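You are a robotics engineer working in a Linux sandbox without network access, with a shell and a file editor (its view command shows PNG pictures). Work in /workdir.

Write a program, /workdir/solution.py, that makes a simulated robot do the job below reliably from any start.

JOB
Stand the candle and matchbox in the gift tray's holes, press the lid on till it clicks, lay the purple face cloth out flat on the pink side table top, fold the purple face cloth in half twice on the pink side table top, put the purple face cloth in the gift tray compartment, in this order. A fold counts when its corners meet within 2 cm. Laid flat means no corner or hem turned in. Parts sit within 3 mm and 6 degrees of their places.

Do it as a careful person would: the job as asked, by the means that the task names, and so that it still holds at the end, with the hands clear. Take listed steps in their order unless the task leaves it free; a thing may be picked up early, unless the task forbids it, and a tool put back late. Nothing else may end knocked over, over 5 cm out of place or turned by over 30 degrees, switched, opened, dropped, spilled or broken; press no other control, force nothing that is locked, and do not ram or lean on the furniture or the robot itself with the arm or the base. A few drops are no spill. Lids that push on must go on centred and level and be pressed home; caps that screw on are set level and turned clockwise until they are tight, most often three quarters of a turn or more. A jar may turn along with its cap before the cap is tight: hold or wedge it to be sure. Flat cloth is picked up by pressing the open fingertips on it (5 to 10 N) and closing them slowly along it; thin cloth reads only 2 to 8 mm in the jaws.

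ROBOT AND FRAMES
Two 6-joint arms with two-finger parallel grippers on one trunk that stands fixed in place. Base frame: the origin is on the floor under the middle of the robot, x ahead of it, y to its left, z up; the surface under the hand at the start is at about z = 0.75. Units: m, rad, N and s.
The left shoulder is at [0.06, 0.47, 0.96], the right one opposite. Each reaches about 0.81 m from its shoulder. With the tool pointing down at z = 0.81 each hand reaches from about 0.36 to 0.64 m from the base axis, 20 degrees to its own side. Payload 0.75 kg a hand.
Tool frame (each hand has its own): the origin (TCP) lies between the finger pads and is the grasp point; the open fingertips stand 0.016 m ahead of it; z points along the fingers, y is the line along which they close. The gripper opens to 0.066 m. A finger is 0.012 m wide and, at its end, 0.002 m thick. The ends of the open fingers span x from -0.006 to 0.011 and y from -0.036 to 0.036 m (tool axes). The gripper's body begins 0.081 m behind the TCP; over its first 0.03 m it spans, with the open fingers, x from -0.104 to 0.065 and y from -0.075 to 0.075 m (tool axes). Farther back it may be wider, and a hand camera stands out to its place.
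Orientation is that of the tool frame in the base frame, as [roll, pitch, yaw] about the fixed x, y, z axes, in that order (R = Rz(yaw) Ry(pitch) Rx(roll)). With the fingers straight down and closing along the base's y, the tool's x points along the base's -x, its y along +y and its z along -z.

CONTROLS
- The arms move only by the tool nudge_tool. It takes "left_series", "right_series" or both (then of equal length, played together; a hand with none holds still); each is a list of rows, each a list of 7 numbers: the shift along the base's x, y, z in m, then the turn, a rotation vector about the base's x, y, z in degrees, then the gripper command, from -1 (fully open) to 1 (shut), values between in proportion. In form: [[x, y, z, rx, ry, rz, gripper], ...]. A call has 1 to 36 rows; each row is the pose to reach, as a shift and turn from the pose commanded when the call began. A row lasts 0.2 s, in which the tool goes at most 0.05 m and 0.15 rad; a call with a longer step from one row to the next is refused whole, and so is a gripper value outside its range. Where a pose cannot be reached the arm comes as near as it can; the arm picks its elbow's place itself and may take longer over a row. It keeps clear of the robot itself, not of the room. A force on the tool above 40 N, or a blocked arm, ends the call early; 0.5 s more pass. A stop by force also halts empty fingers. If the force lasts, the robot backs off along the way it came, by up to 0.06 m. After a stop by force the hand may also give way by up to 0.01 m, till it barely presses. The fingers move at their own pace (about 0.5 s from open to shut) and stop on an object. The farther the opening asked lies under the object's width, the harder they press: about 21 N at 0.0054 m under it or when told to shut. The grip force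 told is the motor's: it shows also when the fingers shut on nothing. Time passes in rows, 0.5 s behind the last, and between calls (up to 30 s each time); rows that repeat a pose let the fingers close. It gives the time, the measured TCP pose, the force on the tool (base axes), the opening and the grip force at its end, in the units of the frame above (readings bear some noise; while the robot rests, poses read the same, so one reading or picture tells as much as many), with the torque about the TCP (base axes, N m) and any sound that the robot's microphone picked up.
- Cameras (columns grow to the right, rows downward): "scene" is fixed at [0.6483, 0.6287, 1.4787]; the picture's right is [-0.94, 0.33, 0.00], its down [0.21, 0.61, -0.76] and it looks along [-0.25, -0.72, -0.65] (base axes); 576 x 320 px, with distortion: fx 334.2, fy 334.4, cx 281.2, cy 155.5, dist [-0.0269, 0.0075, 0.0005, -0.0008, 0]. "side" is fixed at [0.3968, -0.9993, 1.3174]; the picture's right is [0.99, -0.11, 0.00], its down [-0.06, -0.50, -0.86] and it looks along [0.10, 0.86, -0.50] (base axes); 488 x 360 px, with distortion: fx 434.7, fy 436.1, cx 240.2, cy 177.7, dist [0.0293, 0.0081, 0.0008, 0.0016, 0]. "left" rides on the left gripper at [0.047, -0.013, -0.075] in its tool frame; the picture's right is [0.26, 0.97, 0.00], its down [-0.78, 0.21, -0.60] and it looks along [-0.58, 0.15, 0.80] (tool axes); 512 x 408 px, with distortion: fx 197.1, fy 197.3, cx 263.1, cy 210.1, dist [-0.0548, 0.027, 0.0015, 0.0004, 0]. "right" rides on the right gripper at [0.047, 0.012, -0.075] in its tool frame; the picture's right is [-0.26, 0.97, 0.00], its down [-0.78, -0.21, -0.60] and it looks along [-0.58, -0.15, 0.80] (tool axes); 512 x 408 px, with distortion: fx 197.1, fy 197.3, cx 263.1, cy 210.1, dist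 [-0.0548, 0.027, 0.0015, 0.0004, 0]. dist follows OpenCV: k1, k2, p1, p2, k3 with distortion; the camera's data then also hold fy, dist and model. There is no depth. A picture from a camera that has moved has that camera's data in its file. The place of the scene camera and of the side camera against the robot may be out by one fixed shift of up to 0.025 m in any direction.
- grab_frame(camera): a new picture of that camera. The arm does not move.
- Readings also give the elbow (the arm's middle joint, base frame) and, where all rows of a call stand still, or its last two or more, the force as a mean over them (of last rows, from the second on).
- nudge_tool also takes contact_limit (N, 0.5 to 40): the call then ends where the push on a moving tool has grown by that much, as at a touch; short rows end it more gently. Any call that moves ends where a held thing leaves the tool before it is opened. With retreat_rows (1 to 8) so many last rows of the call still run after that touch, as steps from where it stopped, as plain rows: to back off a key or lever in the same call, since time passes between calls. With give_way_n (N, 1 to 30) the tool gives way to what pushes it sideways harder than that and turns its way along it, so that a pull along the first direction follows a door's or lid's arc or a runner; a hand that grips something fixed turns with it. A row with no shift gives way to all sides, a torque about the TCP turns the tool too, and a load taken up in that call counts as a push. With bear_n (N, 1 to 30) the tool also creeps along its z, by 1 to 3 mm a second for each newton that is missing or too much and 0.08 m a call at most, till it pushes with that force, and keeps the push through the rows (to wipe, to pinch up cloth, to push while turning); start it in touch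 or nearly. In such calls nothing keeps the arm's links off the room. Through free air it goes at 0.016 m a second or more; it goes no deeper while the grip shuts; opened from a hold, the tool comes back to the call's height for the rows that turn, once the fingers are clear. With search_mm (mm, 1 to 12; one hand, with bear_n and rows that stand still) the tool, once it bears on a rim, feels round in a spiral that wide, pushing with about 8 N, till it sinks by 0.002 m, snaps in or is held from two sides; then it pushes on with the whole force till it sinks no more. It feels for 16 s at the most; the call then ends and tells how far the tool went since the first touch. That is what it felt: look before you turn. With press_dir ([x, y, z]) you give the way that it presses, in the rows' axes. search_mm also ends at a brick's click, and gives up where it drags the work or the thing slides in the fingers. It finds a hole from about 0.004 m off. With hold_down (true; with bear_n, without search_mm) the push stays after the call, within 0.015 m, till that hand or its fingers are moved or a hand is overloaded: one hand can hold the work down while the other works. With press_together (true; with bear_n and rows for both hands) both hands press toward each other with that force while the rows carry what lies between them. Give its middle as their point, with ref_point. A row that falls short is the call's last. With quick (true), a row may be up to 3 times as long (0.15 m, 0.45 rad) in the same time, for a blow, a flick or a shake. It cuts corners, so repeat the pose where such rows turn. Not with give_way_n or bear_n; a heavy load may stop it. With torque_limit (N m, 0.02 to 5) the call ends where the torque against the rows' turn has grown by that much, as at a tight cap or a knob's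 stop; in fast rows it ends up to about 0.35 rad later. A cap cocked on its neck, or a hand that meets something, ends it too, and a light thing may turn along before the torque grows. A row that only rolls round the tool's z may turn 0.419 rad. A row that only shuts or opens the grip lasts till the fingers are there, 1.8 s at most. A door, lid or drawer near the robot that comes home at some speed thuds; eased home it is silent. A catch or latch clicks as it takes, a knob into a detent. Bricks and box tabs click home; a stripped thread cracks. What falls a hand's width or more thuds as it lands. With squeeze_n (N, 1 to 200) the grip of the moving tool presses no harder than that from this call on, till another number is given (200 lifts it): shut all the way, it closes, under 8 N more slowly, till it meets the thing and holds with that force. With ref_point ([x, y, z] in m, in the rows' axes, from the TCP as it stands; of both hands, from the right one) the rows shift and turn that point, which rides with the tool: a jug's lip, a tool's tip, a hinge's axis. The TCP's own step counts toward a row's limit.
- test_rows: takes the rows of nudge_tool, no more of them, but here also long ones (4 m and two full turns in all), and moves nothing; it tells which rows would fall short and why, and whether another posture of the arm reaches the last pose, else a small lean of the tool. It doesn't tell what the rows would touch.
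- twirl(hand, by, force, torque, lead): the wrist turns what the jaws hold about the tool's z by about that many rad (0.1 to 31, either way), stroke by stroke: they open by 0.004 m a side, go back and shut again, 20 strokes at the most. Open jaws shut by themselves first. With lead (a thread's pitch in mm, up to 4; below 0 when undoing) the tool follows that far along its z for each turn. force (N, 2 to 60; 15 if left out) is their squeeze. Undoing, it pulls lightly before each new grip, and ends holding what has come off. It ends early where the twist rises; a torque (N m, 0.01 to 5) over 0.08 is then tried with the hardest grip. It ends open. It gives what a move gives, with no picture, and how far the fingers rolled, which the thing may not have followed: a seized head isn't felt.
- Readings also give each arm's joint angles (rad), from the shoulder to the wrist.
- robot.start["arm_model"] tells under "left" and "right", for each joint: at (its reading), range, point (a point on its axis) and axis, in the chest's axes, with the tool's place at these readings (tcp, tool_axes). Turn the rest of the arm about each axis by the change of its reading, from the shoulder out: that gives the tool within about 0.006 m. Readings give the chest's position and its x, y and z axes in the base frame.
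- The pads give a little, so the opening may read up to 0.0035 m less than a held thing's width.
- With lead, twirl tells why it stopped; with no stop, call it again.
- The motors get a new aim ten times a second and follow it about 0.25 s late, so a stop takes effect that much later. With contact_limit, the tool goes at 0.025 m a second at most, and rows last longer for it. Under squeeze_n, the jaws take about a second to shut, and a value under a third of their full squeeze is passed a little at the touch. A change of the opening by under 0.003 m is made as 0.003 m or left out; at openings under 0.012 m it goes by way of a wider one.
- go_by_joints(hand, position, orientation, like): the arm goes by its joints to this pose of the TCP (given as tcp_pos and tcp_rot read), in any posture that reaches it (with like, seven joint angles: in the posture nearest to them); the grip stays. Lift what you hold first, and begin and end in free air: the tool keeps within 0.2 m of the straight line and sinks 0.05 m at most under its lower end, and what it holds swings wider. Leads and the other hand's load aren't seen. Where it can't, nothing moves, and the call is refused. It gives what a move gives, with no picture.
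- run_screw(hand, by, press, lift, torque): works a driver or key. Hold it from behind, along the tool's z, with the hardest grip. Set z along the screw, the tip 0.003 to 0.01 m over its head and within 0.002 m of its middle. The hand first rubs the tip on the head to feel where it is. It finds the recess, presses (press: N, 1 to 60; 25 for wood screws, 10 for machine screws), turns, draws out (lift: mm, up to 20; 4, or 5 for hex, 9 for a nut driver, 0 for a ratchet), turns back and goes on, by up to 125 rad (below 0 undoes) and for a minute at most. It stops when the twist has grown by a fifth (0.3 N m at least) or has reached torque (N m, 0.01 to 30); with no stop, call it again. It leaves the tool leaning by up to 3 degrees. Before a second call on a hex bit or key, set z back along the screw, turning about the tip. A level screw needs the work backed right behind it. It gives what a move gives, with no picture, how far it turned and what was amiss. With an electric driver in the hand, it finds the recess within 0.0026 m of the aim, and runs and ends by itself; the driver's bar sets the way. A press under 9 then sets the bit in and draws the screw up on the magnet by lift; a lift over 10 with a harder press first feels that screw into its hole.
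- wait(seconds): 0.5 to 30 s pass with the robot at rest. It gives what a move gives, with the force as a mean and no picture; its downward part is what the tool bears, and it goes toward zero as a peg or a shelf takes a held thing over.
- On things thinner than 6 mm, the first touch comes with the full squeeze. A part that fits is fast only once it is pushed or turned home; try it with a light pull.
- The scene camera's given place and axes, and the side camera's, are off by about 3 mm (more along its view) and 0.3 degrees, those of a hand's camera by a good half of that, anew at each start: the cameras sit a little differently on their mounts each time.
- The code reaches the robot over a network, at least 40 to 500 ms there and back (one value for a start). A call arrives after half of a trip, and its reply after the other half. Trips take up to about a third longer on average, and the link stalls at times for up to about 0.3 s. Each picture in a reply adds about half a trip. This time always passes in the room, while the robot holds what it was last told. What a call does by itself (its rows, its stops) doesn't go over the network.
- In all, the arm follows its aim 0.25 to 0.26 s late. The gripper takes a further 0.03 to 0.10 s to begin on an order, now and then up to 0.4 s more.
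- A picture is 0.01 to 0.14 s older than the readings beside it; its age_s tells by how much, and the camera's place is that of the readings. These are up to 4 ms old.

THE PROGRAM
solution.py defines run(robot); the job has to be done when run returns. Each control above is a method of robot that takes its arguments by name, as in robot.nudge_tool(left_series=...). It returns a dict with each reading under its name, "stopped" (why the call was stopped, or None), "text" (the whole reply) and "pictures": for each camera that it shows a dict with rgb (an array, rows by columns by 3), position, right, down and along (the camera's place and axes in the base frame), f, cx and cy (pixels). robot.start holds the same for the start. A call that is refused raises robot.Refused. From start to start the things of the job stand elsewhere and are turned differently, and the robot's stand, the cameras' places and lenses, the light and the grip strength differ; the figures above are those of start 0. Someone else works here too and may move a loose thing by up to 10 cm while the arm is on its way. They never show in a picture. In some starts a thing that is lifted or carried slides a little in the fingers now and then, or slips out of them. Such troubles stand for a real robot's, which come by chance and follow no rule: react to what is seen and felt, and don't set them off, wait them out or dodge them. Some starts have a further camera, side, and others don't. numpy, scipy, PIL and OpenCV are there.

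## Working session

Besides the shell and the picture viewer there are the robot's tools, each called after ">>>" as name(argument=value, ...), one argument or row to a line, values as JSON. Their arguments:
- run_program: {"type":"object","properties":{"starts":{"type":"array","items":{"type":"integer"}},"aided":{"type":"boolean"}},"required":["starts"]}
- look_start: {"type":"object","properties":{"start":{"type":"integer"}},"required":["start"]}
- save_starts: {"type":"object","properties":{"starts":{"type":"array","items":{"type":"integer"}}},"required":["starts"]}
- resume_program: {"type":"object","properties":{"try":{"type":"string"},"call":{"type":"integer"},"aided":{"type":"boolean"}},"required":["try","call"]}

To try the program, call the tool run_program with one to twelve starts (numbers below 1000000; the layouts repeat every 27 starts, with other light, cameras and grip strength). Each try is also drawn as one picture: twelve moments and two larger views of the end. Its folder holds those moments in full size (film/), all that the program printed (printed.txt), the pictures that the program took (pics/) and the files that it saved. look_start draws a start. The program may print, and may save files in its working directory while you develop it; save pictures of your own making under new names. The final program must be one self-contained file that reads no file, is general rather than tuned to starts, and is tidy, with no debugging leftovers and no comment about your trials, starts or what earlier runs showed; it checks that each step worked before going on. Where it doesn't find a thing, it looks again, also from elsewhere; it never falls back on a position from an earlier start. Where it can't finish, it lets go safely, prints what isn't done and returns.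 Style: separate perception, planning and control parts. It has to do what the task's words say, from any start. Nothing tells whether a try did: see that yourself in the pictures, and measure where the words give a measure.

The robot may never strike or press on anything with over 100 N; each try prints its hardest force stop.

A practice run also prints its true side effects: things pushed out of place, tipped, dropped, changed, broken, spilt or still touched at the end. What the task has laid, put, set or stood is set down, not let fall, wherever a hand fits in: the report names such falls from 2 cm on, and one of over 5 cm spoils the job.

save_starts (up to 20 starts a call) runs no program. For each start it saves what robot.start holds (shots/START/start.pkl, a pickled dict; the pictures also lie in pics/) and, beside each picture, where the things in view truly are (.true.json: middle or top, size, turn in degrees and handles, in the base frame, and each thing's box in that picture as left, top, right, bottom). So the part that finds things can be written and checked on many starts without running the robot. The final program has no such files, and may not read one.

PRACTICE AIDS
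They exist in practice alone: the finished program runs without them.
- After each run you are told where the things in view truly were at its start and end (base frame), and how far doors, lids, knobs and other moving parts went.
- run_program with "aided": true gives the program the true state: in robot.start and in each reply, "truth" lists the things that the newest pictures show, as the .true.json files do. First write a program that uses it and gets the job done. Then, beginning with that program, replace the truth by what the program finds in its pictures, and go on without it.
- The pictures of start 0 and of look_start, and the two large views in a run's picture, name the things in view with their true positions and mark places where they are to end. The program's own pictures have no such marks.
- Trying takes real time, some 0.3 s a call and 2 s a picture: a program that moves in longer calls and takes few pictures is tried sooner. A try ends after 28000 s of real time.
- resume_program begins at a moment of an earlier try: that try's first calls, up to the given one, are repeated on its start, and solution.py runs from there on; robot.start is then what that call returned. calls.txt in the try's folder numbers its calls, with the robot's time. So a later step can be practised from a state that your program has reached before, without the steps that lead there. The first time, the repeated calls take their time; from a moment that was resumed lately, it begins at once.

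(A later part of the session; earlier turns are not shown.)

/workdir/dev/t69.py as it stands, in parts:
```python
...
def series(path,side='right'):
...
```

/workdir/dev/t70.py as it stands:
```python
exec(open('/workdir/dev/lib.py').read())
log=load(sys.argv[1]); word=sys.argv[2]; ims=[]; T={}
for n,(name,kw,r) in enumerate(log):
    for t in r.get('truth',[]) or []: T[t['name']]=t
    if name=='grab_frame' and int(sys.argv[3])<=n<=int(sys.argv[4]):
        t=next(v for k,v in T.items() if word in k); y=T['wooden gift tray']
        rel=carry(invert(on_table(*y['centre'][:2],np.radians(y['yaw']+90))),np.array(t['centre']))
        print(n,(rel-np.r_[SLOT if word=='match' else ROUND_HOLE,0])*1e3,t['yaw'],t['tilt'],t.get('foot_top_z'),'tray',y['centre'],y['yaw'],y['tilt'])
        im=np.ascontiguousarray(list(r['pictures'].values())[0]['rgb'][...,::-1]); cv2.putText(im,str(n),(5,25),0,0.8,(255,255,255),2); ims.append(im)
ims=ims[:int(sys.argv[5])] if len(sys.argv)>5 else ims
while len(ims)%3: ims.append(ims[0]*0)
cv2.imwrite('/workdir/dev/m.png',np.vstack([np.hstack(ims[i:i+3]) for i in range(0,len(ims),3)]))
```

```bash
cd /workdir; sed -n 132,246p dev/src/44_cloth_plan.py; cat dev/t68.py; cat dev/slib.py; cat dev/t65.py
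```

```text
        return None

    def hover(self, pinches, height=0.1):
        hands = self.hands
        hands.gap.update({pinch.side: pinch.gap for pinch in pinches})
        goals = {side: self.hands.rest(side) for side in SIDES}
        goals.update({pinch.side: hands.within_reach(pinch.side, shifted(pinch.pose, UP * height)) for pinch in pinches})
        return hands.travel(goals)

    def look_closely(self, pinch):
        """The pinch, planned anew from the hand's own picture of its corner."""
        corner = self.corner_near(pinch.side, pinch.corner.point, 0.025)
        close = corner and pinch.corner.doubt is not None and self.plan_pinch(pinch.side, corner, pinch.inward, pinch.gap)
        return close or pinch

    def close_on(self, pinches, lies_flat=False):
        """Make the pinches, and note where the inner fingers came down."""
        self.hands.touch({pinch.side: pinch.pose for pinch in pinches}, 7)
        for pinch in pinches:
            pinch.spot = self.world.tip(pinch.side)[:2] + pinch.inward * pinch.gap / 2
            if lies_flat:
                self.world.felt_height(pinch.side, 0.003)
        self.hands.slide_jaws({pinch.side: np.r_[pinch.inward, 0] for pinch in pinches}, 0, 7)

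    def lift(self, pinches):
        """Raise the pinches a little. Tells whether all hold; if not, all let go."""
        sides = [pinch.side for pinch in pinches]
        self.hands.shift(sides, UP * 0.035)
        if all(map(self.hands.holds, sides)):
            return True
        self.let_go(sides)
        return False

    def pick_up_corners(self, pinches):
        self.hover(pinches)
        self.close_on([self.look_closely(pinch) for pinch in pinches])
        return self.lift(pinches)

    def let_go(self, sides, sweep=np.zeros(2), gap=0.045):
        """Open the jaws, brush along the table by sweep and lift the hands."""
        hands = self.hands
        hands.grip(sides, gap)
        poses = {side: shifted(self.world.tool(side), np.r_[sweep, 0]) for side in sides}
        hands.follow({side: [pose, shifted(pose, UP * 0.02 - 0.05 * pose[:3, 2])] for side, pose in poses.items()}, 0.02)

    def holding(self, side, point, height, yaw, lean=0.0):
        """The most upright free pose with the fingertips over a point, leaning away from the shoulder."""
        tip = at_height(point, height)
        azimuth = self.world.linkage[side].azimuth(tip)
        poses = [hand_pose(tip, yaw, angle, azimuth)
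                 for angle in sorted(np.arange(-0.4, 0.95, 0.03), key=lambda angle: abs(angle - lean))]
        poses = [pose for pose in poses if self.hands.reaches(side, pose)] or [self.hands.within_reach(side, poses[-1])]
        return next((pose for pose in poses if self.world.is_free(hand_points(pose, 0.02))), poses[0])

    def holding_both(self, middle, hem, height, yaws):
        """Poses for both hands at the ends of a hem, leaning apart if they need the room."""
        for lean in np.arange(0.1, 0.8, 0.1):
            poses = {side: self.holding(side, middle + sign * hem / 2, height, yaws[side], lean)
                     for side, sign in zip(SIDES, (1, -1))}
            if distance_between(poses) > 0.055:
                break
        return poses

    def carry_both(self, steps, pace=0.03):
        """Take both hands through a list of pose pairs. Tells whether both still hold the cloth."""
        self.hands.follow({side: [step[side] for step in steps] for side in SIDES}, pace)
        return all(map(self.hands.holds, SIDES))

    def hem(self):
        return (self.world.tip("left") - self.world.tip("right"))[:2]

    # ---- Flattening

    def lay_by_corner(self, side):
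        """Lift the cloth by the one point that a hand holds, and trail it out over the free part of the table."""
        start = self.world.tip(side)[:2]
        over, first, end = (self.place(*spot) for spot in (
            ((0.06, 0.17), (0.06, 0.23), (0.27, 0.08)) if side == "right" else ((0.26, 0.33), (0.23, 0.29), (0.05, 0.08))))
        rest = self.place(0.26, -0.2) if self.measure(start)[1] < -0.2 else (start + over) / 2
        way = [(start, 0.3), (rest, 0.42), (over, 0.39), (first, 0.28), ((first + end) / 2, 0.12), (end, 0.018)]
        azimuth = self.world.linkage[side].azimuth
        self.hands.follow({side: [self.holding(side, point, height, azimuth(point)) for point, height in way]}, 0.03)
        if self.hands.holds(side):
            self.near = (over + end) / 2
        else:
            self.near = self.world.tip(side)[:2]
        self.let_go([side])

    def stretch(self):
        """Move the hands apart until the cloth between them stops them. Returns the span."""
        spans = [np.linalg.norm(self.hem())]
        while spans[-1] < 0.28 and all(map(self.hands.holds, SIDES)):
            self.hands.shift(["left"], np.r_[0.012 * unit(self.hem()), 0], 0.004)
            spans.append(np.linalg.norm(self.hem()))
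            if len(spans) > 2 and spans[-1] - spans[-2] < 0.007:
                break
        return spans[-1] - 0.004

    def spread(self):
        """Hang the cloth from both hands, pull its top edge straight and draw it over the table's edge."""
        world = self.world
        hem, start = self.hem(), (world.tip("left") + world.tip("right"))[:2] / 2
        across = self.place(0, 1) - self.place(0, 0)
        swing, span = wrap(bearing(across) - bearing(hem)), np.linalg.norm(hem)
        hang = self.place(0.14, self.BESIDE + min(span, 0.2) / 2)
        first = {side: yaw_of(world.tool(side)) for side in SIDES}
        yaws = {side: np.clip(wrap(first[side] + swing), *limits)
                for side, limits in zip(SIDES, ((-1.6, 0.8), (-0.8, 1.6)))}
        steps = [self.holding_both(start + share * (hang - start),
                                   heading(bearing(hem) + share * swing) * (span - share * max(0.01, span - 0.2)), height,
                                   {side: first[side] + share * (yaws[side] - first[side]) for side in SIDES})
                 for share, height in ((0.05, 0.08), (0.3, 0.2), (0.6, 0.28), (1, self.HANG))]
        if self.carry_both(steps):
            span = self.stretch()
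            far = np.clip(PLATFORM[0] + 0.33 - self.place(0, 0)[0], 0.268, 0.305)
exec(open('/workdir/dev/slib.py').read())
S=sum([side_data(p) for p in sys.argv[1:]],[]); S.sort(key=lambda s:sp(s[3]))
E=np.array([[sp(T),sp(layer_ends(V,pt))] for name,V,pt,T,c in S]); d=E[:,1]-E[:,0]
print('bias %.1f sd %.1f corr %.2f'%(d.mean(),d.std(),np.corrcoef(E.T)[0,1])); print(' '.join('%s:%d/%d'%(s[0],*e) for s,e in zip(S,E)))
exec(open('/workdir/dev/lib.py').read())
import os
def side_data(pat):
    out=[]
    for tag,vs,near,c in load_data(pat):
        if tag.endswith('side') and 'box' in c and np.shape(c['box'])==(4,2):
            out.append((tag.split()[0][4:]+'.'+tag.split()[2],unpack(vs),c['box'][2],np.array(c['own_corners'])[c['idx']],c))
    return out
def plane(v,point,cell=0.0005):
    out=left_of(point-v.pose[:2,3]); u=np.arange(0.03,-0.045,-cell); z=np.arange(0.052,-0.012,-cell)
    G=at_height(point+u[None,:,None]*out)+z[:,None,None]*UP
    return v.project(G).astype(np.float32),u,z,out
def onplane(v,point,P):
    e=v.pose[:3,3]; f=unit(point-e[:2]); t=((point-e[:2])@f)/((P[:,:2]-e[:2])@f); Q=e+(P-e)*t[:,None]
    return np.c_[(Q[:,:2]-point)@left_of(f),Q[:,2]-0.75]
def sp(T): return np.linalg.norm(T[:,None,:2]-T[:,:2],axis=2).max()*1e3
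def profile(view,point,thr=0.16):
    uv,u,z,out=plane(view,point); red,blue=(sample(view.colour[k],uv) for k in (0,1))
    m=blobs(grown(shrunk((blue>thr)&(blue>red-0.04),1),1),100)[0]
    return np.where(m.any(1),u[m.argmax(1)],-0.06)[::-1],z[::-1],out,m
def tips(V,point,lam=1.0,win=9,thr=0.16,sm=1.0,look=4):
    P=[profile(v,point,thr) for v in V]; U=np.array([p[0] for p in P]); z=P[0][1]; N=np.array([p[2] for p in P])
    S=gaussian_filter1d(U.mean(0),sm); rows=[]
    for sign in (1,-1):
        f=S+sign*lam*z; rows+=[r-sign*3 for r in np.flatnonzero((f==maximum_filter1d(f,win))&(S>S.max()-0.032)) if 3<r<len(z)-4]
    rows=np.array(sorted(rows)); W=maximum_filter1d(U,look+1,axis=1)[:,rows]
    X=np.linalg.lstsq(N,W,rcond=None)[0].T
    return np.c_[X,z[rows]],P
exec(open('/workdir/dev/slib.py').read())
S=side_data('029*'); S.sort(key=lambda s:sp(s[3])); tiles=[]
for name,V,pt,T,c in S[int(sys.argv[1])::2]:
    ims=[]
    for v in V:
        uv,u,z,out=plane(v,pt); im=cv2.remap(np.ascontiguousarray(v.rgb[...,::-1]),uv[...,0],uv[...,1],cv2.INTER_CUBIC)
        m=sample(v.purple,uv)>0.5; cs=cv2.findContours(np.uint8(m),cv2.RETR_LIST,cv2.CHAIN_APPROX_NONE)[0]
        for q in onplane(v,pt,T): cv2.circle(im,(int((u[0]-q[0])/0.0005),int((z[0]-q[1])/0.0005)),1,(0,255,255),-1)
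        ims.append(im)
    im=np.hstack(ims); cv2.putText(im,'%s %d'%(name,sp(T)),(2,124),0,0.4,(255,255,255),1); tiles.append(im)
while len(tiles)%3: tiles.append(tiles[0]*0)
cv2.imwrite('/workdir/dev/m.png',np.vstack([np.hstack(tiles[i:i+3]) for i in range(0,len(tiles),3)]))
```

```bash
cd /workdir; awk '/GRASP matchbox/{p=1} p{print}' runs/030_start84/trace.txt | head -75 | cut -c1-200
```

```text
GRASP matchbox lean 0.00 yaw 55 gap 0.031 room 0.067
  #60 t94.5 r n9 [  -9.1    1.4 -161.2] g0.06 -> [0.4435, -0.4017, 0.8803] F[1.3, 0.3, 2.3] w0.0309 0.0   
  #61 grab_frame {'camera': 'right'}
TRACK matchbox tray 0.98 ('[1,-0.8,0,0,0,-16.6]', 'est-true', '[1.6,-0.2,0.5]')
  #62 t97.0 r n4 [  3.2   1.1 -66.9] g0.06 -> [0.4464, -0.3999, 0.815] F[1.0, -1.0, 2.9] w0.0309 0.0   
SETTLED [1.1,-0.2,-1.5,-3.7,-0.1,3]
SETTLED [1.1,-0.2,-1.5,-3.7,-0.1,3]
  #63 grab_frame {'camera': 'right'}
TRACK matchbox tray 0.97 ('[0.9,0.6,0,0,0,9.1]', 'est-true', '[2,0.2,0.5]')
  #64 t99.0 r n1 [7.4 0.7 3.2] g0.06 -> [0.4482, -0.4003, 0.8134] F[-4.4, -0.9, 1.1] w0.0309 0.0   
SETTLED [-0.2,0.9,0.6,1.2,-2.4,3.8]
  #65 t100.4 r n2 [ -6.2  -0.  -27.4] g0.06 -> [0.4484, -0.3998, 0.7888] F[0.5, -0.5, 1.7] w0.0309 0.0   
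SETTLED [-0.5,0.4,1.3,2.2,2,-2.5]
  #66 grab_frame {'camera': 'right'}
TRACK matchbox tray 1.00 ('[0.4,0,0,0,0,-8.2]', 'est-true', '[2.3,0.1,0.4]')
SETTLED [0.1,-0.4,1.4,0.9,5.9,-11.8]
  #67 t103.2 r n3 [0. 0. 0.] g1.00 -> [0.448, -0.3991, 0.7884] F[-0.1, 0.1, 1.5] w0.0138 27.6   
  #68 grab_frame {'camera': 'right'}
TRACK matchbox tray 1.00 ('[-0.4,0.2,0,0,0,3.4]', 'est-true', '[1.8,-0.7,-0.6]')
  #69 t107.8 r n14 [-93.7 128.4  38.9] g1.00 -> [0.3546, -0.2717, 0.8295] F[0.6, 0.0, 2.7] w0.0138 27.4   
  #70 grab_frame {'camera': 'right'}
JAWS matchbox [0.1,0.6,21.2] est-true [0.5,0.5,-0.2]
  #71 t109.8 r n1 [  0.1  -0.1 -10.8] g1.00 -> [0.3532, -0.2698, 0.8189] F[0.8, 0.8, 2.2] w0.0138 27.5   
SETTLED [0.3,0,-0.3,1.9,-4.4,2.2]
  #72 grab_frame {'camera': 'right'}
JAWS matchbox [0.1,-0.2,3.6] est-true [0.5,0,0]
  #73 t111.8 r n1 [ 1.2  0.3 -3.1] g1.00 -> [0.3526, -0.271, 0.8145] F[-1.4, 0.2, 1.2] w0.0138 27.9   
  #74 t113.1 r n1 [3.2 4.4 9.9] g1.00 -> [0.3568, -0.2692, 0.8181] F[4.3, 1.0, -2.4] w0.0138 27.3   
  #75 t114.3 r n1 [ -8.6  -2.9 -11.7] g1.00 -> [0.3497, -0.2702, 0.8132] F[-0.5, -0.2, 1.9] w0.0138 27.7   
  #76 t115.5 r n1 [17.   5.  15.4] g1.00 -> [0.357, -0.2673, 0.8185] F[-0.6, 0.3, -3.2] w0.0138 27.5   
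SETTLED [-3.7,-2.4,-2.8,-2,13.3,1.6]
  #77 t117.5 r n5 [-14.   -8.1 -26.9] g1.00 -> [0.3542, -0.272, 0.807] F[-1.6, -2.9, 13.1] w0.014 28.0   
  #78 t119.3 r n4 [ -0.2  -0.1 -13.3] g1.00 -> [0.3561, -0.2727, 0.7991] F[-6.0, -6.2, 27.1] w0.0138 27.3   
  #79 t121.3 r n5 [0. 0. 0.] g1.00 -> [0.3538, -0.2734, 0.7995] F[0.5, 0.0, 4.1] w0.0138 27.6 {'bear_n': 5, 'press_dir': [0, 0, -1]}  
  #80 grab_frame {'camera': 'right'}
R SLIP matchbox [-1.5,-1.9,-284.2] est-true [0.5,1.2,0.3]
R nothome matchbox 80
  #81 t124.4 r n5 [ 4.2  2.1 30.7] g1.00 -> [0.3512, -0.2754, 0.8192] F[0.5, 0.3, -3.6] w0.0138 27.3   
  #82 grab_frame {'camera': 'right'}
JAWS matchbox [-0.3,0,-18.2] est-true [0.4,0,0.1]
  #83 t127.1 r n5 [-8.2  5.8 -9.3] g1.00 -> [0.3476, -0.2652, 0.8194] F[-0.7, -0.8, 2.1] w0.0138 27.4   
  #84 grab_frame {'camera': 'right'}
JAWS matchbox [-0.2,0.2,-3.4] est-true [-0.2,-1.3,-0.4]
  #85 t129.1 r n1 [ 8.1  7.  -1.4] g1.00 -> [0.3531, -0.2617, 0.8164] F[-2.7, -2.3, 1.4] w0.0138 27.7   
  #86 t130.3 r n1 [-10.   -4.9  -5.5] g1.00 -> [0.3471, -0.2634, 0.8126] F[1.5, 0.7, 1.3] w0.0138 27.8   
  #87 t131.5 r n1 [12.4  4.3 15. ] g1.00 -> [0.3515, -0.261, 0.8165] F[-1.5, -0.3, -3.6] w0.0138 27.4   
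SETTLED [-1.4,-1.3,-1.9,1.5,1.5,-2.8]
  #88 grab_frame {'camera': 'right'}
JAWS matchbox [0,-0.2,-1.4] est-true [0,-0.6,0.3]
  #89 t133.6 r n1 [ -8.7  -8.6 -18.4] g1.00 -> [0.3489, -0.2639, 0.8103] F[-1.2, 0.4, 1.1] w0.0138 27.7   
  #90 t134.8 r n1 [4.5 5.9 4.6] g1.00 -> [0.3506, -0.2622, 0.8116] F[-4.0, -3.4, 1.1] w0.0138 27.5   
  #91 t136.0 r n1 [-2.6  0.1  5.2] g1.00 -> [0.3514, -0.2632, 0.8124] F[3.4, 2.8, -2.1] w0.0138 27.2   
  #92 t137.2 r n1 [-0.6  2.7 -6.4] g1.00 -> [0.3496, -0.2622, 0.8115] F[-3.5, -3.7, 1.0] w0.0138 26.7   
SETTLED [0.6,-0.2,-0.1,-3.6,0.6,0.9]
  #93 t139.0 r n4 [ -3.2  -4.5 -14.7] g1.00 -> [0.3509, -0.2611, 0.8049] F[-0.6, -0.9, 12.4] w0.0138 27.4   
  #94 t140.8 r n4 [ -0.3  -0.1 -15.7] g1.00 -> [0.3516, -0.2651, 0.7955] F[-2.4, -5.0, 26.5] w0.0138 28.0   
  #95 t142.8 r n5 [0. 0. 0.] g1.00 -> [0.3506, -0.265, 0.796] F[2.4, -0.7, 4.3] w0.0138 27.6 {'bear_n': 5, 'press_dir': [0, 0, -1]}  
  #96 grab_frame {'camera': 'right'}
R SLIP matchbox [-2.1,-0.5,-329.9] est-true [1.1,0.4,-1.3]
R nothome matchbox 96
  #97 t145.9 r n5 [ 3.2  3.1 32.9] g1.00 -> [0.3464, -0.2654, 0.8185] F[-0.2, 0.1, -2.6] w0.0138 27.4   
  #98 grab_frame {'camera': 'right'}
JAWS matchbox [-0.2,-0.2,-28.7] est-true [-4,0.6,-0.7]
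  #99 t148.7 r n5 [ -2.9   0.8 -14.2] g1.00 -> [0.3466, -0.2603, 0.8145] F[0.5, -1.3, 0.8] w0.0138 27.8   
  #100 grab_frame {'camera': 'right'}
JAWS matchbox [0,0,6.2] est-true [-5.1,-1.4,-3]
  #101 t150.7 r n1 [9.2 5.1 0. ] g1.00 -> [0.3521, -0.2563, 0.8129] F[-3.3, -3.2, 1.3] w0.0138 28.2   
  #102 t151.9 r n1 [-4.5 -4.9  4.8] g1.00 -> [0.3493, -0.2592, 0.8122] F[3.5, 4.2, -2.6] w0.0138 27.4   
  #103 t153.1 r n1 [-1.  -3.1 -9.5] g1.00 -> [0.349, -0.2605, 0.8099] F[0.5, 0.9, 1.5] w0.0138 27.2   
SETTLED [0.6,1.6,1.1,-0.8,2.7,0.9]
  #104 grab_frame {'camera': 'right'}
JAWS matchbox [0,0,-1] est-true [-6,-1.5,-3.1]
  #105 t155.2 r n1 [6.  5.5 3.3] g1.00 -> [0.3526, -0.2583, 0.8112] F[-3.4, -2.9, 1.3] w0.0138 27.7   
  #106 t156.3 r n1 [-6.   1.5  2.4] g1.00 -> [0.3507, -0.2581, 0.8078] F[4.0, 3.7, -2.4] w0.0138 28.1   
  #107 t157.5 r n1 [-0.4 -2.4  2.1] g1.00 -> [0.3503, -0.2598, 0.81] F[2.7, 3.7, -2.8] w0.0138 27.7   
```

```bash
cd /workdir; cat dev/t69.py; cat dev/e19.py; grep -h "^SETTLED" runs/030_start*/trace.txt | wc -l; for d in runs/030_start*; do echo $d $(grep -B1 -E "r n[3-6] .*\] g1.00" $d/trace.txt | grep SETTLED | awk '{print $2}' | sed 's/,[^,]*,[^,]*,[^,]*$//' | head -8 | tr '\n' ' '); done
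```

```text
exec(open('/workdir/dev/lib.py').read())
def series(path,side='right'):
    log=pickle.load(open(path,'rb')); st=log[0][2]
    L=Linkage(st['arm_model'][side],frame(np.transpose(st['chest axes']),st['chest position']))
    Q=lambda r:np.array(r[side+'_joint angles'])[L.real]
    P=lambda r:frame(Rotation.from_euler('xyz',r[side+'_tcp_rot']).as_matrix(),r[side+'_tcp_pos'])
    out=[]; prev=st
    for n,(name,kw,r) in enumerate(log[1:],1):
        if side+'_tcp_pos' not in r: continue
        if name=='nudge_tool' and side+'_series' in kw:
            row=np.array(kw[side+'_series'][-1]); tw=np.r_[row[:3],np.radians(row[3:6])]
            q0=Q(prev); F=L.forward(q0)[0]; dc=L.inverse(twisted(F,tw),q0)-q0
            dm=L.inverse(twisted(F,twist_between(P(prev),P(r))),q0)-q0
            out.append(dict(n=n,dc=dc,dm=dm,dq=Q(r)-q0,free=not r['stopped'] and 'bear_n' not in kw and np.linalg.norm(r[side+'_wrist_force'])<8,size=np.linalg.norm(tw[:3]),rows=len(kw[side+'_series']),F=r[side+'_wrist_force'],q=Q(r)))
        prev=r
    return out
if __name__=='__main__':
    S=series(f'/workdir/runs/{sys.argv[1]}/log.pkl'); f=lambda v:' '.join('%6.1f'%(x*1e3) for x in v)
    for s in S:
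        if int(sys.argv[2])<=s['n']<=int(sys.argv[3]): print(s['n'],'F' if s['free'] else '-',s['rows'],'cmd',f(s['dc']),'| moved',f(s['dm']),'| dlag',f(s['dc']-s['dm']))
def run(robot):
    hands = Hands(robot, World(robot.start)); get_bearings(hands); w = hands.world; rng = np.random.default_rng(START); out = []
    hands.travel({'left': hands.rest('left')}); hands.gap['right'] = 0.02
    for trial in range(16):
        place, yaw = (SLOT, -np.pi / 2) if trial % 8 < 4 else (ROUND_HOLE, 0.3)
        goal = hand_pose(w.in_tray(place + rng.uniform(-0.01, 0.01, 2), 0.07), yaw)
        hands.travel({'right': shifted(goal, UP * 0.012)}, 0.08, 0.02); kind = trial % 4; res = []; fix = np.zeros(6)
        radial = np.r_[heading(w.linkage['right'].azimuth(goal[:3, 3])), 0]
        for k in range(4):
            if kind == 0: hands.follow({'right': [goal]}, 0.02)
            else:
                scale, pace = [(1, 0.004), (1, 0.008), (0.6, 0.002)][kind - 1]
                aim = twisted(goal, fix); start = twisted(aim, scale * np.r_[0.015 * np.cross(UP, radial) + 0.02 * UP, 0.04 * radial])
                hands.follow({'right': [start, aim]}, pace)
            miss = twist_between(w.tool('right'), goal); fix += miss; res.append(miss)
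        before = w.tool('right'); hands.follow({'right': [shifted(twisted(goal, fix - miss) if kind else goal, -0.012 * UP)]}, 0.003)
        res.append(twist_between(before, w.tool('right')) + np.r_[0.012 * UP, 0, 0, 0]); out.append((kind, res)); _pk.dump(out, open('rec.pkl', 'wb'))
336
runs/030_start79 [0.1,1,-0.1 [-0.5,-0.1,0 [0.8,2.3,0.9 [-0.2,-1.3,-2 [-0.4,-0.6,-1.4 [-1.3,-1.4,0.9 [-1.2,3.4,2.8
runs/030_start80 [2.6,0.9,-0.6 [0.1,0.1,1.7 [2.5,0.2,0.2 [1.9,1.6,-0.6 [-1.6,-0.7,0.1 [0.2,-0.5,-0.4 [-0.6,-1.4,-0.9 [-1.3,-0.8,-0.9
runs/030_start81 [0.7,0.1,-1.6 [-2.7,-2.4,-0.1 [-0.7,-0.9,0.4 [0.1,-1.3,0.9 [2.1,-1.7,0 [2.7,2.9,-0.5 [0.9,0.9,2.4
runs/030_start82 [0.2,0.9,0.3 [0.6,0.2,-0.2 [0.7,-0.8,0.2 [-2.3,0.9,-2.6 [4.7,1.8,3.3 [0.1,-0.5,-0.4 [2.2,0.3,0.1 [-1,1,0.9
runs/030_start83 [-2.5,0.5,0.1 [-0.2,0.1,-0.6 [0.2,0.6,0.6 [-1.4,0.8,-1.9 [-0.2,2.7,-1.1 [-0.7,-0.2,0.3 [0.6,2.3,3.2 [0.9,-1.5,1.4
runs/030_start84 [0.2,-0.1,2 [0.7,0.3,-0.4 [0.1,-0.4,1.4 [-3.7,-2.4,-2.8 [0.6,-0.2,-0.1 [-1.2,-2,1.5 [-1,-2.4,2 [-2.2,-3,-2.3
runs/030_start85 [0.2,0.4,-0.6 [-0.2,0.3,0.6 [1.1,-1.2,0 [1.5,-0.3,2 [0.6,0.9,0.3 [-1.4,-2,-1.4 [0.9,0,0.5
runs/030_start86 [0,0.7,0.2 [0,0.8,2.4 [1,1.7,-0.2 [1.6,-0.3,-1 [1.5,0.4,1.3 [1.3,0.1,0 [-2.9,0,-2
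runs/030_start87 [1.3,-0.3,1.7 [0.3,-0.5,-1.3 [1.4,0.9,1 [-0.9,1.8,1 [0.7,0.5,1.2 [1.8,0.1,0.2 [-1,-0.3,-0.6
runs/030_start88 [0,1.5,0.6 [0,-0.6,-0.1 [1.5,-2.3,-0.6 [-0.4,-0.2,-0.5 [0.1,0.3,-0.2 [-0.8,-0.2,-0.9 [-0.7,-0.2,0.8
runs/030_start89 [1.6,0.6,0.3 [-1.1,-0.2,0
runs/030_start90 [1.2,1.4,-0.6 [0.9,-2,0.3 [-0.4,-0.4,1 [-2.1,0.1,-1.8 [1,-0.7,-0.4 [-1.3,-1,-0.3 [0.5,-1.6,0.1
```

```bash
cd /workdir; python3 dev/t69.py 030_start84 69 77; python3 dev/t69.py 030_start84 83 93; cat > dev/t71.py <<'E'
import sys; sys.argv=sys.argv[:1]; __name__='x'
exec(open('/workdir/dev/t69.py').read())
# lag change at reversals in small moves, per start and joint
for path in sorted(glob.glob('/workdir/runs/03[01]_start*/log.pkl')):
    S=series(path); rows=[[] for _ in range(6)]; same=[[] for _ in range(6)]
    for a,b in zip(S,S[1:]):
        if a['free'] and b['free'] and b['rows']==1 and a['rows']<=2 and b['n']==a['n']+1:
            for j in range(6):
                if abs(a['dm'][j])>0.0015 and abs(b['dm'][j])>0.0015:
                    (rows if a['dm'][j]*b['dm'][j]<0 else same)[j].append((b['dc'][j]-b['dm'][j])*np.sign(b['dm'][j])*1e3)
    print(path.split('/')[-2],' '.join('%5.1f±%3.1f(%2d)'%(np.mean(r)/2,np.std(r)/2,len(r)) if r else '     -       ' for r in rows))
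E
python3 dev/t71.py
```

```text
69 F 14 cmd  412.9 -185.4  139.8    5.3   46.4 -189.0 | moved  412.8 -193.3  142.4   -1.3   48.0 -182.8 | dlag    0.2    7.9   -2.6    6.5   -1.6   -6.1
71 F 1 cmd  -11.9   22.5   14.6   30.5  -45.5  -21.4 | moved   -3.6   23.0   12.5   26.8  -40.8  -20.7 | dlag   -8.3   -0.5    2.1    3.7   -4.7   -0.6
73 F 1 cmd   -1.3    8.9    0.2    0.3  -12.4   -9.6 | moved   -6.8   10.5    3.5   13.4   -8.7  -21.8 | dlag    5.5   -1.5   -3.3  -13.1   -3.7   12.2
74 F 1 cmd   12.0  -28.9    2.2  -18.2  -10.2   27.6 | moved    3.8  -10.0    0.4  -16.4  -16.3   23.5 | dlag    8.2  -18.9    1.8   -1.9    6.1    4.1
75 F 1 cmd    1.0   31.9    1.4   15.2   17.5  -24.0 | moved    4.4    8.7    7.7   11.9   10.3  -16.2 | dlag   -3.4   23.3   -6.3    3.2    7.2   -7.9
76 F 1 cmd   -9.7  -26.8  -24.8  -13.8  -14.9   21.3 | moved   -0.2   -6.2  -14.8  -12.4   -3.0   16.7 | dlag   -9.5  -20.6  -10.0   -1.4  -11.9    4.6
77 - 5 cmd   -3.1   57.8   33.0   18.0  -33.7  -26.8 | moved   -9.5   20.6   20.9    8.8  -34.0   -9.6 | dlag    6.4   37.2   12.1    9.2    0.3  -17.2
83 F 5 cmd  151.4  130.5 -144.4 -263.5  250.1  311.1 | moved  151.5  109.4 -155.5 -261.5  255.8  298.9 | dlag   -0.1   21.1   11.1   -2.0   -5.8   12.1
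85 F 1 cmd    2.2   17.3  -26.1   -8.6  -12.5   19.6 | moved    1.6   16.4  -15.3  -12.0  -11.4   13.2 | dlag    0.6    0.9  -10.8    3.4   -1.2    6.4
86 F 1 cmd    4.3   -0.3   28.5    8.9   -4.1   11.0 | moved    5.5    1.0   16.5    3.9   -5.4   22.2 | dlag   -1.3   -1.3   12.0    5.0    1.3  -11.2
87 F 1 cmd   -9.3  -25.9  -26.4   -9.5    9.9  -24.6 | moved   -0.6   -1.6  -15.7   -4.4    9.2  -13.2 | dlag   -8.7  -24.4  -10.7   -5.1    0.7  -11.4
89 F 1 cmd   -2.5   35.9   27.9   -1.9  -23.8   19.9 | moved   -0.3    4.4   21.0   -6.4  -25.8    8.7 | dlag   -2.2   31.5    6.9    4.5    1.9   11.2
90 F 1 cmd    0.7    3.0  -28.6    9.6   18.0    1.6 | moved   -4.1    7.8  -20.2   13.3   20.6   -0.5 | dlag    4.8   -4.9   -8.4   -3.7   -2.6    2.0
91 F 1 cmd   11.4  -30.9   29.4  -17.9  -22.7    2.3 | moved    2.5  -10.1   14.2  -16.8  -18.1    2.2 | dlag    8.9  -20.8   15.2   -1.1   -4.6    0.0
92 F 1 cmd    1.7   30.4  -22.9   13.9   15.6   -1.4 | moved    1.7    2.2   -0.4    8.8    1.6   -0.9 | dlag    0.0   28.3  -22.5    5.1   13.9   -0.4
93 - 4 cmd   -0.1   28.6   20.7  -14.5  -36.5    9.4 | moved    3.6   18.9   -2.0  -11.6  -16.7    6.8 | dlag   -3.7    9.7   22.8   -2.9  -19.8    2.6
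030_start79   3.6±0.0( 1)  11.3±0.8( 6)   7.9±1.8(10)   1.1±1.5(13)   1.8±2.0(12)   3.9±2.6(12)
030_start80      -         10.8±1.1( 9)   7.6±1.7( 9)   1.2±3.4( 8)   2.0±2.2(11)   2.7±5.9( 8)
030_start81   4.5±0.0( 1)  11.1±0.8( 7)   7.1±1.9(14)   0.6±2.2(13)   1.9±2.5(14)   4.3±3.4(12)
030_start82      -         11.1±1.2(12)   6.9±1.2(10)   0.3±3.7(14)   1.0±1.6(13)   2.9±4.1( 9)
030_start83      -         10.4±1.1( 8)   7.0±1.8(10)   1.4±1.4( 8)   2.0±2.8(11)   4.5±1.8(11)
030_start84   3.9±0.6( 5)  11.9±1.4(16)   6.9±1.8(38)   2.0±1.3(38)   2.2±2.0(47)   4.9±1.2(36)
030_start85  -1.1±0.0( 1)  12.1±0.7( 5)   7.1±2.2(11)   0.1±2.2(10)   1.4±3.0(12)   3.0±3.4(11)
030_start86   0.8±2.9( 2)  11.9±1.7( 9)   6.4±3.2(10)   1.7±2.0( 9)   3.6±1.9(11)   3.7±2.0(11)
030_start87   3.3±0.0( 1)  11.6±1.3( 8)   7.2±2.2( 9)  -0.4±3.0( 9)   2.8±2.4( 9)   1.4±4.0( 9)
030_start88      -         11.8±0.4( 5)   7.9±1.0( 5)   2.0±1.7( 4)   1.1±1.1( 5)   4.3±1.1( 4)
030_start89      -         10.4±0.9( 2)   8.5±0.3( 2)   0.0±0.0( 1)   2.4±1.6( 2)   2.4±0.0( 1)
030_start90      -         11.3±1.6( 3)   5.7±3.5( 7)   1.4±2.0( 6)   1.1±2.3(11)   2.6±2.6( 7)
031_start84      -         11.7±0.5( 6)   7.7±1.3( 7)   2.0±0.9( 7)   2.8±1.2(10)   4.4±1.5( 8)
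031_start86   2.7±0.0( 1)  11.5±0.7( 9)   7.0±1.6( 9)   0.9±2.3( 6)   1.2±2.4(11)   4.0±3.8( 6)
031_start90      -         10.4±1.7( 9)   8.3±0.8( 6)   1.5±1.2( 8)   2.3±1.5( 9)   3.0±1.9( 5)
```

```bash
cd /workdir; for s in 030_start80 030_start82 030_start87 030_start88 025_start18; do echo == $s; grep -E -B3 -A4 "SLIP|nothome" runs/$s/trace.txt | cut -c1-170; done
```

```text
== 030_start80
  #41 t44.2 r n3 [ -0.2  -0.2 -11.6] g1.00 -> [0.4537, -0.2857, 0.7985] F[-0.7, -0.6, 4.3] w0.0548 32.7   
  #42 t45.8 r n5 [0. 0. 0.] g1.00 -> [0.4549, -0.2851, 0.7981] F[-1.1, -0.6, 7.1] w0.0548 32.8 {'bear_n': 5, 'press_dir': [0, 0, -1]}  
  #43 grab_frame {'camera': 'right'}
R SLIP candle [2.2,-2.9,30] est-true [-1.4,-1.7,1.6]
  #44 t49.0 r n3 [0. 0. 0.] g-1.00 -> [0.4546, -0.285, 0.798] F[-0.2, 0.8, -0.3] w0.0658 0.0   
  #45 t50.6 r n5 [-32.7 -14.9  63.4] g-1.00 -> [0.4202, -0.2997, 0.8536] F[4.0, 2.6, -2.9] w0.0658 0.1   
  #46 t52.0 r n4 [16.   4.3 60. ] g-1.00 -> [0.4312, -0.2941, 0.9143] F[-4.3, -1.1, -0.8] w0.0658 0.1   
  #47 grab_frame {'camera': 'right'}
--
  #105 t114.0 r n1 [-0.  -0.1 -3.3] g1.00 -> [0.4558, -0.284, 0.816] F[1.0, 0.7, 2.4] w0.0563 32.8   
  #106 t115.5 r n5 [0. 0. 0.] g1.00 -> [0.4568, -0.2837, 0.814] F[-0.4, 0.2, 9.0] w0.0563 33.0 {'bear_n': 5, 'press_dir': [0, 0, -1]}  
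  #107 grab_frame {'camera': 'right'}
R SLIP lid [1.6,0.6,-120.7] est-true [0.6,-0.4,-1.5]
R nothome lid 107
  #108 t117.6 r n5 [ 3.6  2.  33.2] g1.00 -> [0.452, -0.2861, 0.8309] F[-0.2, 0.1, -2.4] w0.0563 33.0   
  #109 grab_frame {'camera': 'right'}
JAWS lid [-0.7,-0.1,50.7] est-true [0.4,0.1,-0.7]
  #110 t118.8 r n1 [-0.5  2.8 -8.6] g1.00 -> [0.4552, -0.2857, 0.8315] F[-5.0, -2.6, 0.3] w0.0563 32.8   
== 030_start82
  #35 t41.8 r n3 [ -0.2  -0.1 -10.7] g1.00 -> [0.4553, -0.2785, 0.7992] F[-0.1, 0.7, 2.2] w0.0546 32.4   
  #36 t43.4 r n5 [0. 0. 0.] g1.00 -> [0.4566, -0.278, 0.7992] F[0.1, -0.6, 8.2] w0.0546 32.6 {'bear_n': 5, 'press_dir': [0, 0, -1]}  
  #37 grab_frame {'camera': 'right'}
R SLIP candle [2.4,-3.2,33.4] est-true [-2.8,-1.5,2.1]
  #38 t45.4 r n3 [0. 0. 0.] g-1.00 -> [0.4551, -0.2791, 0.797] F[-0.2, 0.7, 1.7] w0.0655 0.1   
  #39 t47.0 r n5 [-32.7 -15.5  63.5] g-1.00 -> [0.4238, -0.295, 0.8551] F[3.0, 2.6, -2.7] w0.0655 0.1   
  #40 t48.4 r n4 [15.7  1.8 61.1] g-1.00 -> [0.4341, -0.2926, 0.9176] F[-4.0, -1.1, -0.8] w0.0655 0.1   
  #41 grab_frame {'camera': 'right'}
--
  #102 t109.3 r n2 [-0.1 -0.  -4.5] g1.00 -> [0.4484, -0.2822, 0.8127] F[-1.1, 0.0, 3.5] w0.056 32.6   
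  #103 t110.9 r n5 [0. 0. 0.] g1.00 -> [0.4484, -0.2822, 0.8117] F[-1.9, -0.4, 6.7] w0.056 32.9 {'bear_n': 5, 'press_dir': [0, 0, -1]}  
  #104 grab_frame {'camera': 'right'}
R SLIP lid [2.5,-2.2,-104.5] est-true [0.1,0.3,0.5]
  #105 t112.7 r n3 [0. 0. 0.] g-1.00 -> [0.4476, -0.2826, 0.8081] F[0.8, 0.8, 1.6] w0.0661 0.1   
  #106 t114.3 r n5 [ 2.9  4.3 78. ] g-1.00 -> [0.4458, -0.2837, 0.8725] F[-0.5, -0.2, -2.0] w0.0661 0.1   
  #107 t115.9 r n5 [-15.5 -15.8  65. ] g-1.00 -> [0.4343, -0.2926, 0.9433] F[4.9, 2.0, 0.6] w0.0661 0.1   
  #108 grab_frame {'camera': 'right'}
== 030_start87
TRACK candle tray 1.00 ('[0.1,0.8,0,0,0,0]', 'est-true', '[2.2,2.5,-0.1]')
  #38 t47.5 r n17 [-196.7 -201.3   47. ] g1.00 -> [0.4486, -0.2773, 0.8456] F[4.5, 2.2, -3.2] w0.0545 33.1   
  #39 grab_frame {'camera': 'right'}
R SLIP candle [3.1,4.6,-46] est-true [3.4,0.1,-0.2]
  #40 t49.5 r n3 [  4.    4.9 -14.2] g1.00 -> [0.4515, -0.2773, 0.8363] F[-3.1, -2.4, 0.6] w0.0545 32.6   
  #41 grab_frame {'camera': 'right'}
JAWS candle [0.6,-0.8,9.5] est-true [3.5,-0.6,0]
  #42 t51.0 r n1 [ -3.7  -3.6 -11.3] g1.00 -> [0.4502, -0.2748, 0.8287] F[0.7, 0.4, 0.8] w0.0545 33.1   
== 030_start88
  #31 t40.5 r n3 [ -0.2  -0.1 -11.6] g1.00 -> [0.4527, -0.2819, 0.8005] F[0.0, -0.1, 0.9] w0.055 25.0   
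  #32 t42.2 r n5 [0. 0. 0.] g1.00 -> [0.4541, -0.2812, 0.8003] F[-1.5, -1.6, 7.9] w0.055 25.6 {'bear_n': 5, 'press_dir': [0, 0, -1]}  
  #33 grab_frame {'camera': 'right'}
R SLIP candle [2.3,-2.8,29.5] est-true [-1.4,-1.6,2]
  #34 t45.5 r n3 [0. 0. 0.] g-1.00 -> [0.4543, -0.2809, 0.8005] F[-1.0, -0.3, 0.3] w0.0658 0.1   
  #35 t47.4 r n5 [-26.3 -11.5  66.8] g-1.00 -> [0.4262, -0.2934, 0.8584] F[3.9, 1.2, -2.4] w0.0658 0.2   
  #36 t48.9 r n4 [11.6  0.4 67.5] g-1.00 -> [0.4335, -0.2924, 0.9205] F[-1.1, 0.2, -2.5] w0.0658 0.0   
  #37 grab_frame {'camera': 'right'}
== 025_start18
  #39 t57.0 r n4 [ -0.4   0.2 -12.3] g1.00 -> [0.4542, -0.2755, 0.7995] F[1.1, -0.7, 2.1] w0.0546 20.0   
  #40 t58.9 r n5 [0. 0. 0.] g1.00 -> [0.4553, -0.2747, 0.7994] F[-1.9, -0.7, 7.3] w0.0546 20.0 {'bear_n': 5, 'press_dir': [0, 0, -1]}  
  #41 grab_frame {'camera': 'right'}
R SLIP candle [2.3,-3.2,39.9] est-true [-1.1,-1.3,2.1]
  #42 t61.7 r n3 [0. 0. 0.] g-1.00 -> [0.455, -0.2741, 0.7992] F[-1.4, 0.5, 1.2] w0.0658 0.1   
  #43 t63.6 r n5 [-31.5 -18.2  63.3] g-1.00 -> [0.4215, -0.2922, 0.8534] F[4.1, 1.5, -2.3] w0.0658 0.0   
  #44 t65.4 r n4 [13.6  2.8 61.3] g-1.00 -> [0.4307, -0.2901, 0.9147] F[-4.3, -2.5, -0.5] w0.0658 0.0   
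  #45 grab_frame {'camera': 'right'}
--
  #71 t103.9 r n4 [ -7.6  -3.2 -17.3] g1.00 -> [0.3569, -0.2767, 0.7944] F[-1.8, -1.7, 13.1] w0.0143 19.4   
  #72 t105.8 r n5 [0. 0. 0.] g1.00 -> [0.3567, -0.2772, 0.7933] F[2.0, 0.2, 5.1] w0.014 19.5 {'bear_n': 5, 'press_dir': [0, 0, -1]}  
  #73 grab_frame {'camera': 'right'}
R SLIP matchbox [3.5,-6,125] est-true [-1.6,-4.7,3.8]
R nothome matchbox 73
  #74 t108.5 r n5 [ 4.4  1.6 30.6] g1.00 -> [0.3499, -0.2807, 0.8098] F[-0.3, 0.1, -6.0] w0.014 18.9   
  #75 grab_frame {'camera': 'right'}
JAWS matchbox [-1.3,1.3,-27.4] est-true [-8,-6.6,2.5]
  #76 t110.1 r n1 [-1.6 -0.1 -9.4] g1.00 -> [0.3552, -0.2768, 0.8104] F[-0.5, 0.6, 2.2] w0.014 19.1   
```

```bash
cd /workdir; python3 dev/t70.py 030_start80 lid 95 125 3 | cut -c1-120; awk '/GRASP matchbox/{p=1} p{print}' runs/025_start18/trace.txt | sed -n 14,62p | cut -c1-170; python3 dev/t70.py 025_start18 match 60 100 9 | cut -c1-140
```

```text
96 [ 0.9 -0.4 87. ] -127.0 0 [0.829, 0.845] tray [0.411, -0.181, 0.762] -90.0 0
98 [-2.1  0.6 78. ] -127.0 0 [0.82, 0.837] tray [0.411, -0.181, 0.762] -90.0 0
101 [-0.1 -0.4 72. ] -127.0 1 [0.814, 0.831] tray [0.411, -0.181, 0.762] -90.0 0
107 [-0.1 -0.4 52. ] -127.0 0 [0.794, 0.811] tray [0.411, -0.182, 0.762] -90.0 0
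109 [-3.1 -2.4 69. ] -127.0 1 [0.811, 0.828] tray [0.41, -0.183, 0.762] -90.0 0
112 [-0.1  0.6 72. ] -127.0 4 [0.811, 0.833] tray [0.41, -0.183, 0.762] -90.0 0
120 [ 1.62  0.35 52.  ] -127.0 2 [0.793, 0.811] tray [0.408, -0.183, 0.762] -91.0 0
124 [ 0.62  0.33 53.  ] -126.0 0 [0.795, 0.811] tray [0.408, -0.183, 0.762] -91.0 0
  #56 t81.5 r n1 [ -4.2   1.2 -10.1] g0.06 -> [0.625, -0.2908, 0.8136] F[11.2, 5.7, -2.3] w0.0308 0.0   
SETTLED [-0.6,0.2,0.6,-2.7,5.8,6.2]
  #57 t82.7 r n2 [ -0.7  -9.6 -37. ] g0.06 -> [0.6266, -0.2962, 0.7933] F[0.5, 1.1, 1.9] w0.0308 0.1   
SETTLED [1,-1.6,-1.9,-4.2,-0.5,-3.3]
  #58 grab_frame {'camera': 'right'}
TRACK matchbox tray 1.00 ('[0.1,-0.2,0,0,0,-4.9]', 'est-true', '[0.5,-1.3,0.4]')
SETTLED [0.9,-1.2,-0.1,-1.3,-1,-8]
  #59 t85.2 r n3 [0. 0. 0.] g1.00 -> [0.6257, -0.2975, 0.7887] F[-3.1, -2.1, 2.6] w0.014 19.1   
  #60 grab_frame {'camera': 'right'}
TRACK matchbox tray 1.00 ('[-1.4,-0.9,0,0,0,9]', 'est-true', '[0.9,-1.4,-0.6]')
  #61 t91.1 r n22 [-203.9   15.6   80.6] g1.00 -> [0.4239, -0.2849, 0.8691] F[4.3, 2.8, -1.5] w0.014 18.5   
  #62 t93.8 r n9 [-72.    6.5 -52.3] g1.00 -> [0.3549, -0.2796, 0.8265] F[0.0, 0.6, 2.3] w0.014 19.3   
  #63 grab_frame {'camera': 'right'}
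JAWS matchbox [0.3,0.4,7.3] est-true [-0.3,1,0.3]
  #64 t95.5 r n1 [ 0.8  1.3 -8.5] g1.00 -> [0.3556, -0.2797, 0.8169] F[0.2, 0.2, 1.1] w0.014 18.9   
SETTLED [0.3,0.7,0.6,-2.9,1.8,1.6]
  #65 grab_frame {'camera': 'right'}
JAWS matchbox [0.1,-0.2,0.5] est-true [-0.5,0.4,-0.1]
  #66 t97.1 r n1 [7.8 4.  2. ] g1.00 -> [0.3579, -0.2771, 0.8156] F[-3.1, -1.8, 0.8] w0.014 18.7   
  #67 t98.2 r n1 [-9.2 -5.7 -5.7] g1.00 -> [0.3549, -0.2803, 0.8129] F[1.5, 0.2, -0.2] w0.014 19.1   
  #68 t99.3 r n1 [7.7 3.2 5.7] g1.00 -> [0.3546, -0.2769, 0.8148] F[-2.2, -0.6, 1.6] w0.014 18.5   
  #69 t100.4 r n1 [-0.8 -4.6  4.1] g1.00 -> [0.3569, -0.2795, 0.8166] F[2.9, 1.6, -3.0] w0.014 19.2   
SETTLED [-1.2,0.5,-2.3,-4.5,15,2.3]
  #70 t102.3 r n5 [  1.3   5.  -17.9] g1.00 -> [0.3564, -0.2762, 0.8058] F[-5.0, -1.6, 7.3] w0.014 18.2   
  #71 t103.9 r n4 [ -7.6  -3.2 -17.3] g1.00 -> [0.3569, -0.2767, 0.7944] F[-1.8, -1.7, 13.1] w0.0143 19.4   
  #72 t105.8 r n5 [0. 0. 0.] g1.00 -> [0.3567, -0.2772, 0.7933] F[2.0, 0.2, 5.1] w0.014 19.5 {'bear_n': 5, 'press_dir': [0, 0, -1]}  
  #73 grab_frame {'camera': 'right'}
R SLIP matchbox [3.5,-6,125] est-true [-1.6,-4.7,3.8]
R nothome matchbox 73
  #74 t108.5 r n5 [ 4.4  1.6 30.6] g1.00 -> [0.3499, -0.2807, 0.8098] F[-0.3, 0.1, -6.0] w0.014 18.9   
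  #75 grab_frame {'camera': 'right'}
JAWS matchbox [-1.3,1.3,-27.4] est-true [-8,-6.6,2.5]
  #76 t110.1 r n1 [-1.6 -0.1 -9.4] g1.00 -> [0.3552, -0.2768, 0.8104] F[-0.5, 0.6, 2.2] w0.014 19.1   
  #77 t111.3 r n1 [10.4  4.6 16.5] g1.00 -> [0.3589, -0.2733, 0.8179] F[-0.9, 0.6, -3.4] w0.0143 18.7   
  #78 t112.4 r n1 [-11.7  -8.5 -17.8] g1.00 -> [0.3556, -0.279, 0.8119] F[0.7, 0.3, 2.2] w0.014 19.4   
SETTLED [0.6,2.4,2,8.5,-3.1,12.3]
  #79 grab_frame {'camera': 'right'}
JAWS matchbox [-1.3,1.5,14] est-true [-0.4,-1.2,1.8]
  #80 t114.1 r n1 [-1.1  4.2  0.3] g1.00 -> [0.3544, -0.2753, 0.8107] F[1.4, 0.9, 2.8] w0.014 18.9   
  #81 t115.3 r n1 [ 9.1  2.3 13.6] g1.00 -> [0.3554, -0.2755, 0.8154] F[-0.8, 0.3, -2.9] w0.014 19.0   
  #82 t116.4 r n1 [ -9.8  -5.  -16.7] g1.00 -> [0.3535, -0.2786, 0.8092] F[1.5, 1.0, 3.1] w0.014 18.9   
  #83 t117.5 r n1 [10.3  6.2 15.7] g1.00 -> [0.3556, -0.2752, 0.8136] F[-0.8, 0.4, -3.0] w0.014 18.9   
SETTLED [-1.1,-1.7,-1.9,-7.4,-3.8,-7.4]
  #84 t119.3 r n5 [-11.8  -4.  -25.9] g1.00 -> [0.3575, -0.2746, 0.8088] F[-4.8, -4.0, 25.5] w0.0143 19.3   
  #85 t120.7 r n2 [ 8.9  3.7 20.5] g1.00 -> [0.3555, -0.2766, 0.8093] F[0.5, 0.5, -2.9] w0.014 19.2   
  #86 grab_frame {'camera': 'right'}
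JAWS matchbox [-0.7,0.9,12.8] est-true [0,-0.8,0.8]
  #87 t122.7 r n1 [ 1.6 -1.7  6.3] g1.00 -> [0.356, -0.2766, 0.8145] F[0.8, 0.4, -3.1] w0.014 19.0   
  #88 t123.8 r n1 [ 0.  -2.   0.1] g1.00 -> [0.3576, -0.2778, 0.8167] F[1.8, 1.6, -3.3] w0.014 18.7   
60 [268.1 -22.3  19. ] 114.0 1 [0.75, 0.787] tray [0.413, -0.178, 0.762] -90.0 0
63 [-0.9 -2.3 57. ] -91.0 1 [0.788, 0.826] tray [0.413, -0.178, 0.762] -90.0 0
65 [ 0.1 -1.3 48. ] -90.0 1 [0.779, 0.816] tray [0.413, -0.178, 0.762] -90.0 0
73 [ 1.1  0.7 25. ] -90.0 4 [0.755, 0.796] tray [0.413, -0.179, 0.762] -90.0 0
75 [ 0.38  0.66 43.  ] -89.0 5 [0.772, 0.813] tray [0.405, -0.182, 0.772] -89.0 6
79 [ 1.1 -2.3 44. ] -91.0 2 [0.775, 0.813] tray [0.412, -0.177, 0.762] -90.0 0
86 [ 0.1 -0.3 42. ] -90.0 1 [0.773, 0.811] tray [0.413, -0.176, 0.762] -90.0 0
90 [-0.9 -3.3 45. ] -91.0 0 [0.776, 0.813] tray [0.413, -0.176, 0.762] -90.0 0
98 [-0.9 -0.3 25. ] -90.0 1 [0.756, 0.794] tray [0.413, -0.176, 0.762] -90.0 0
```

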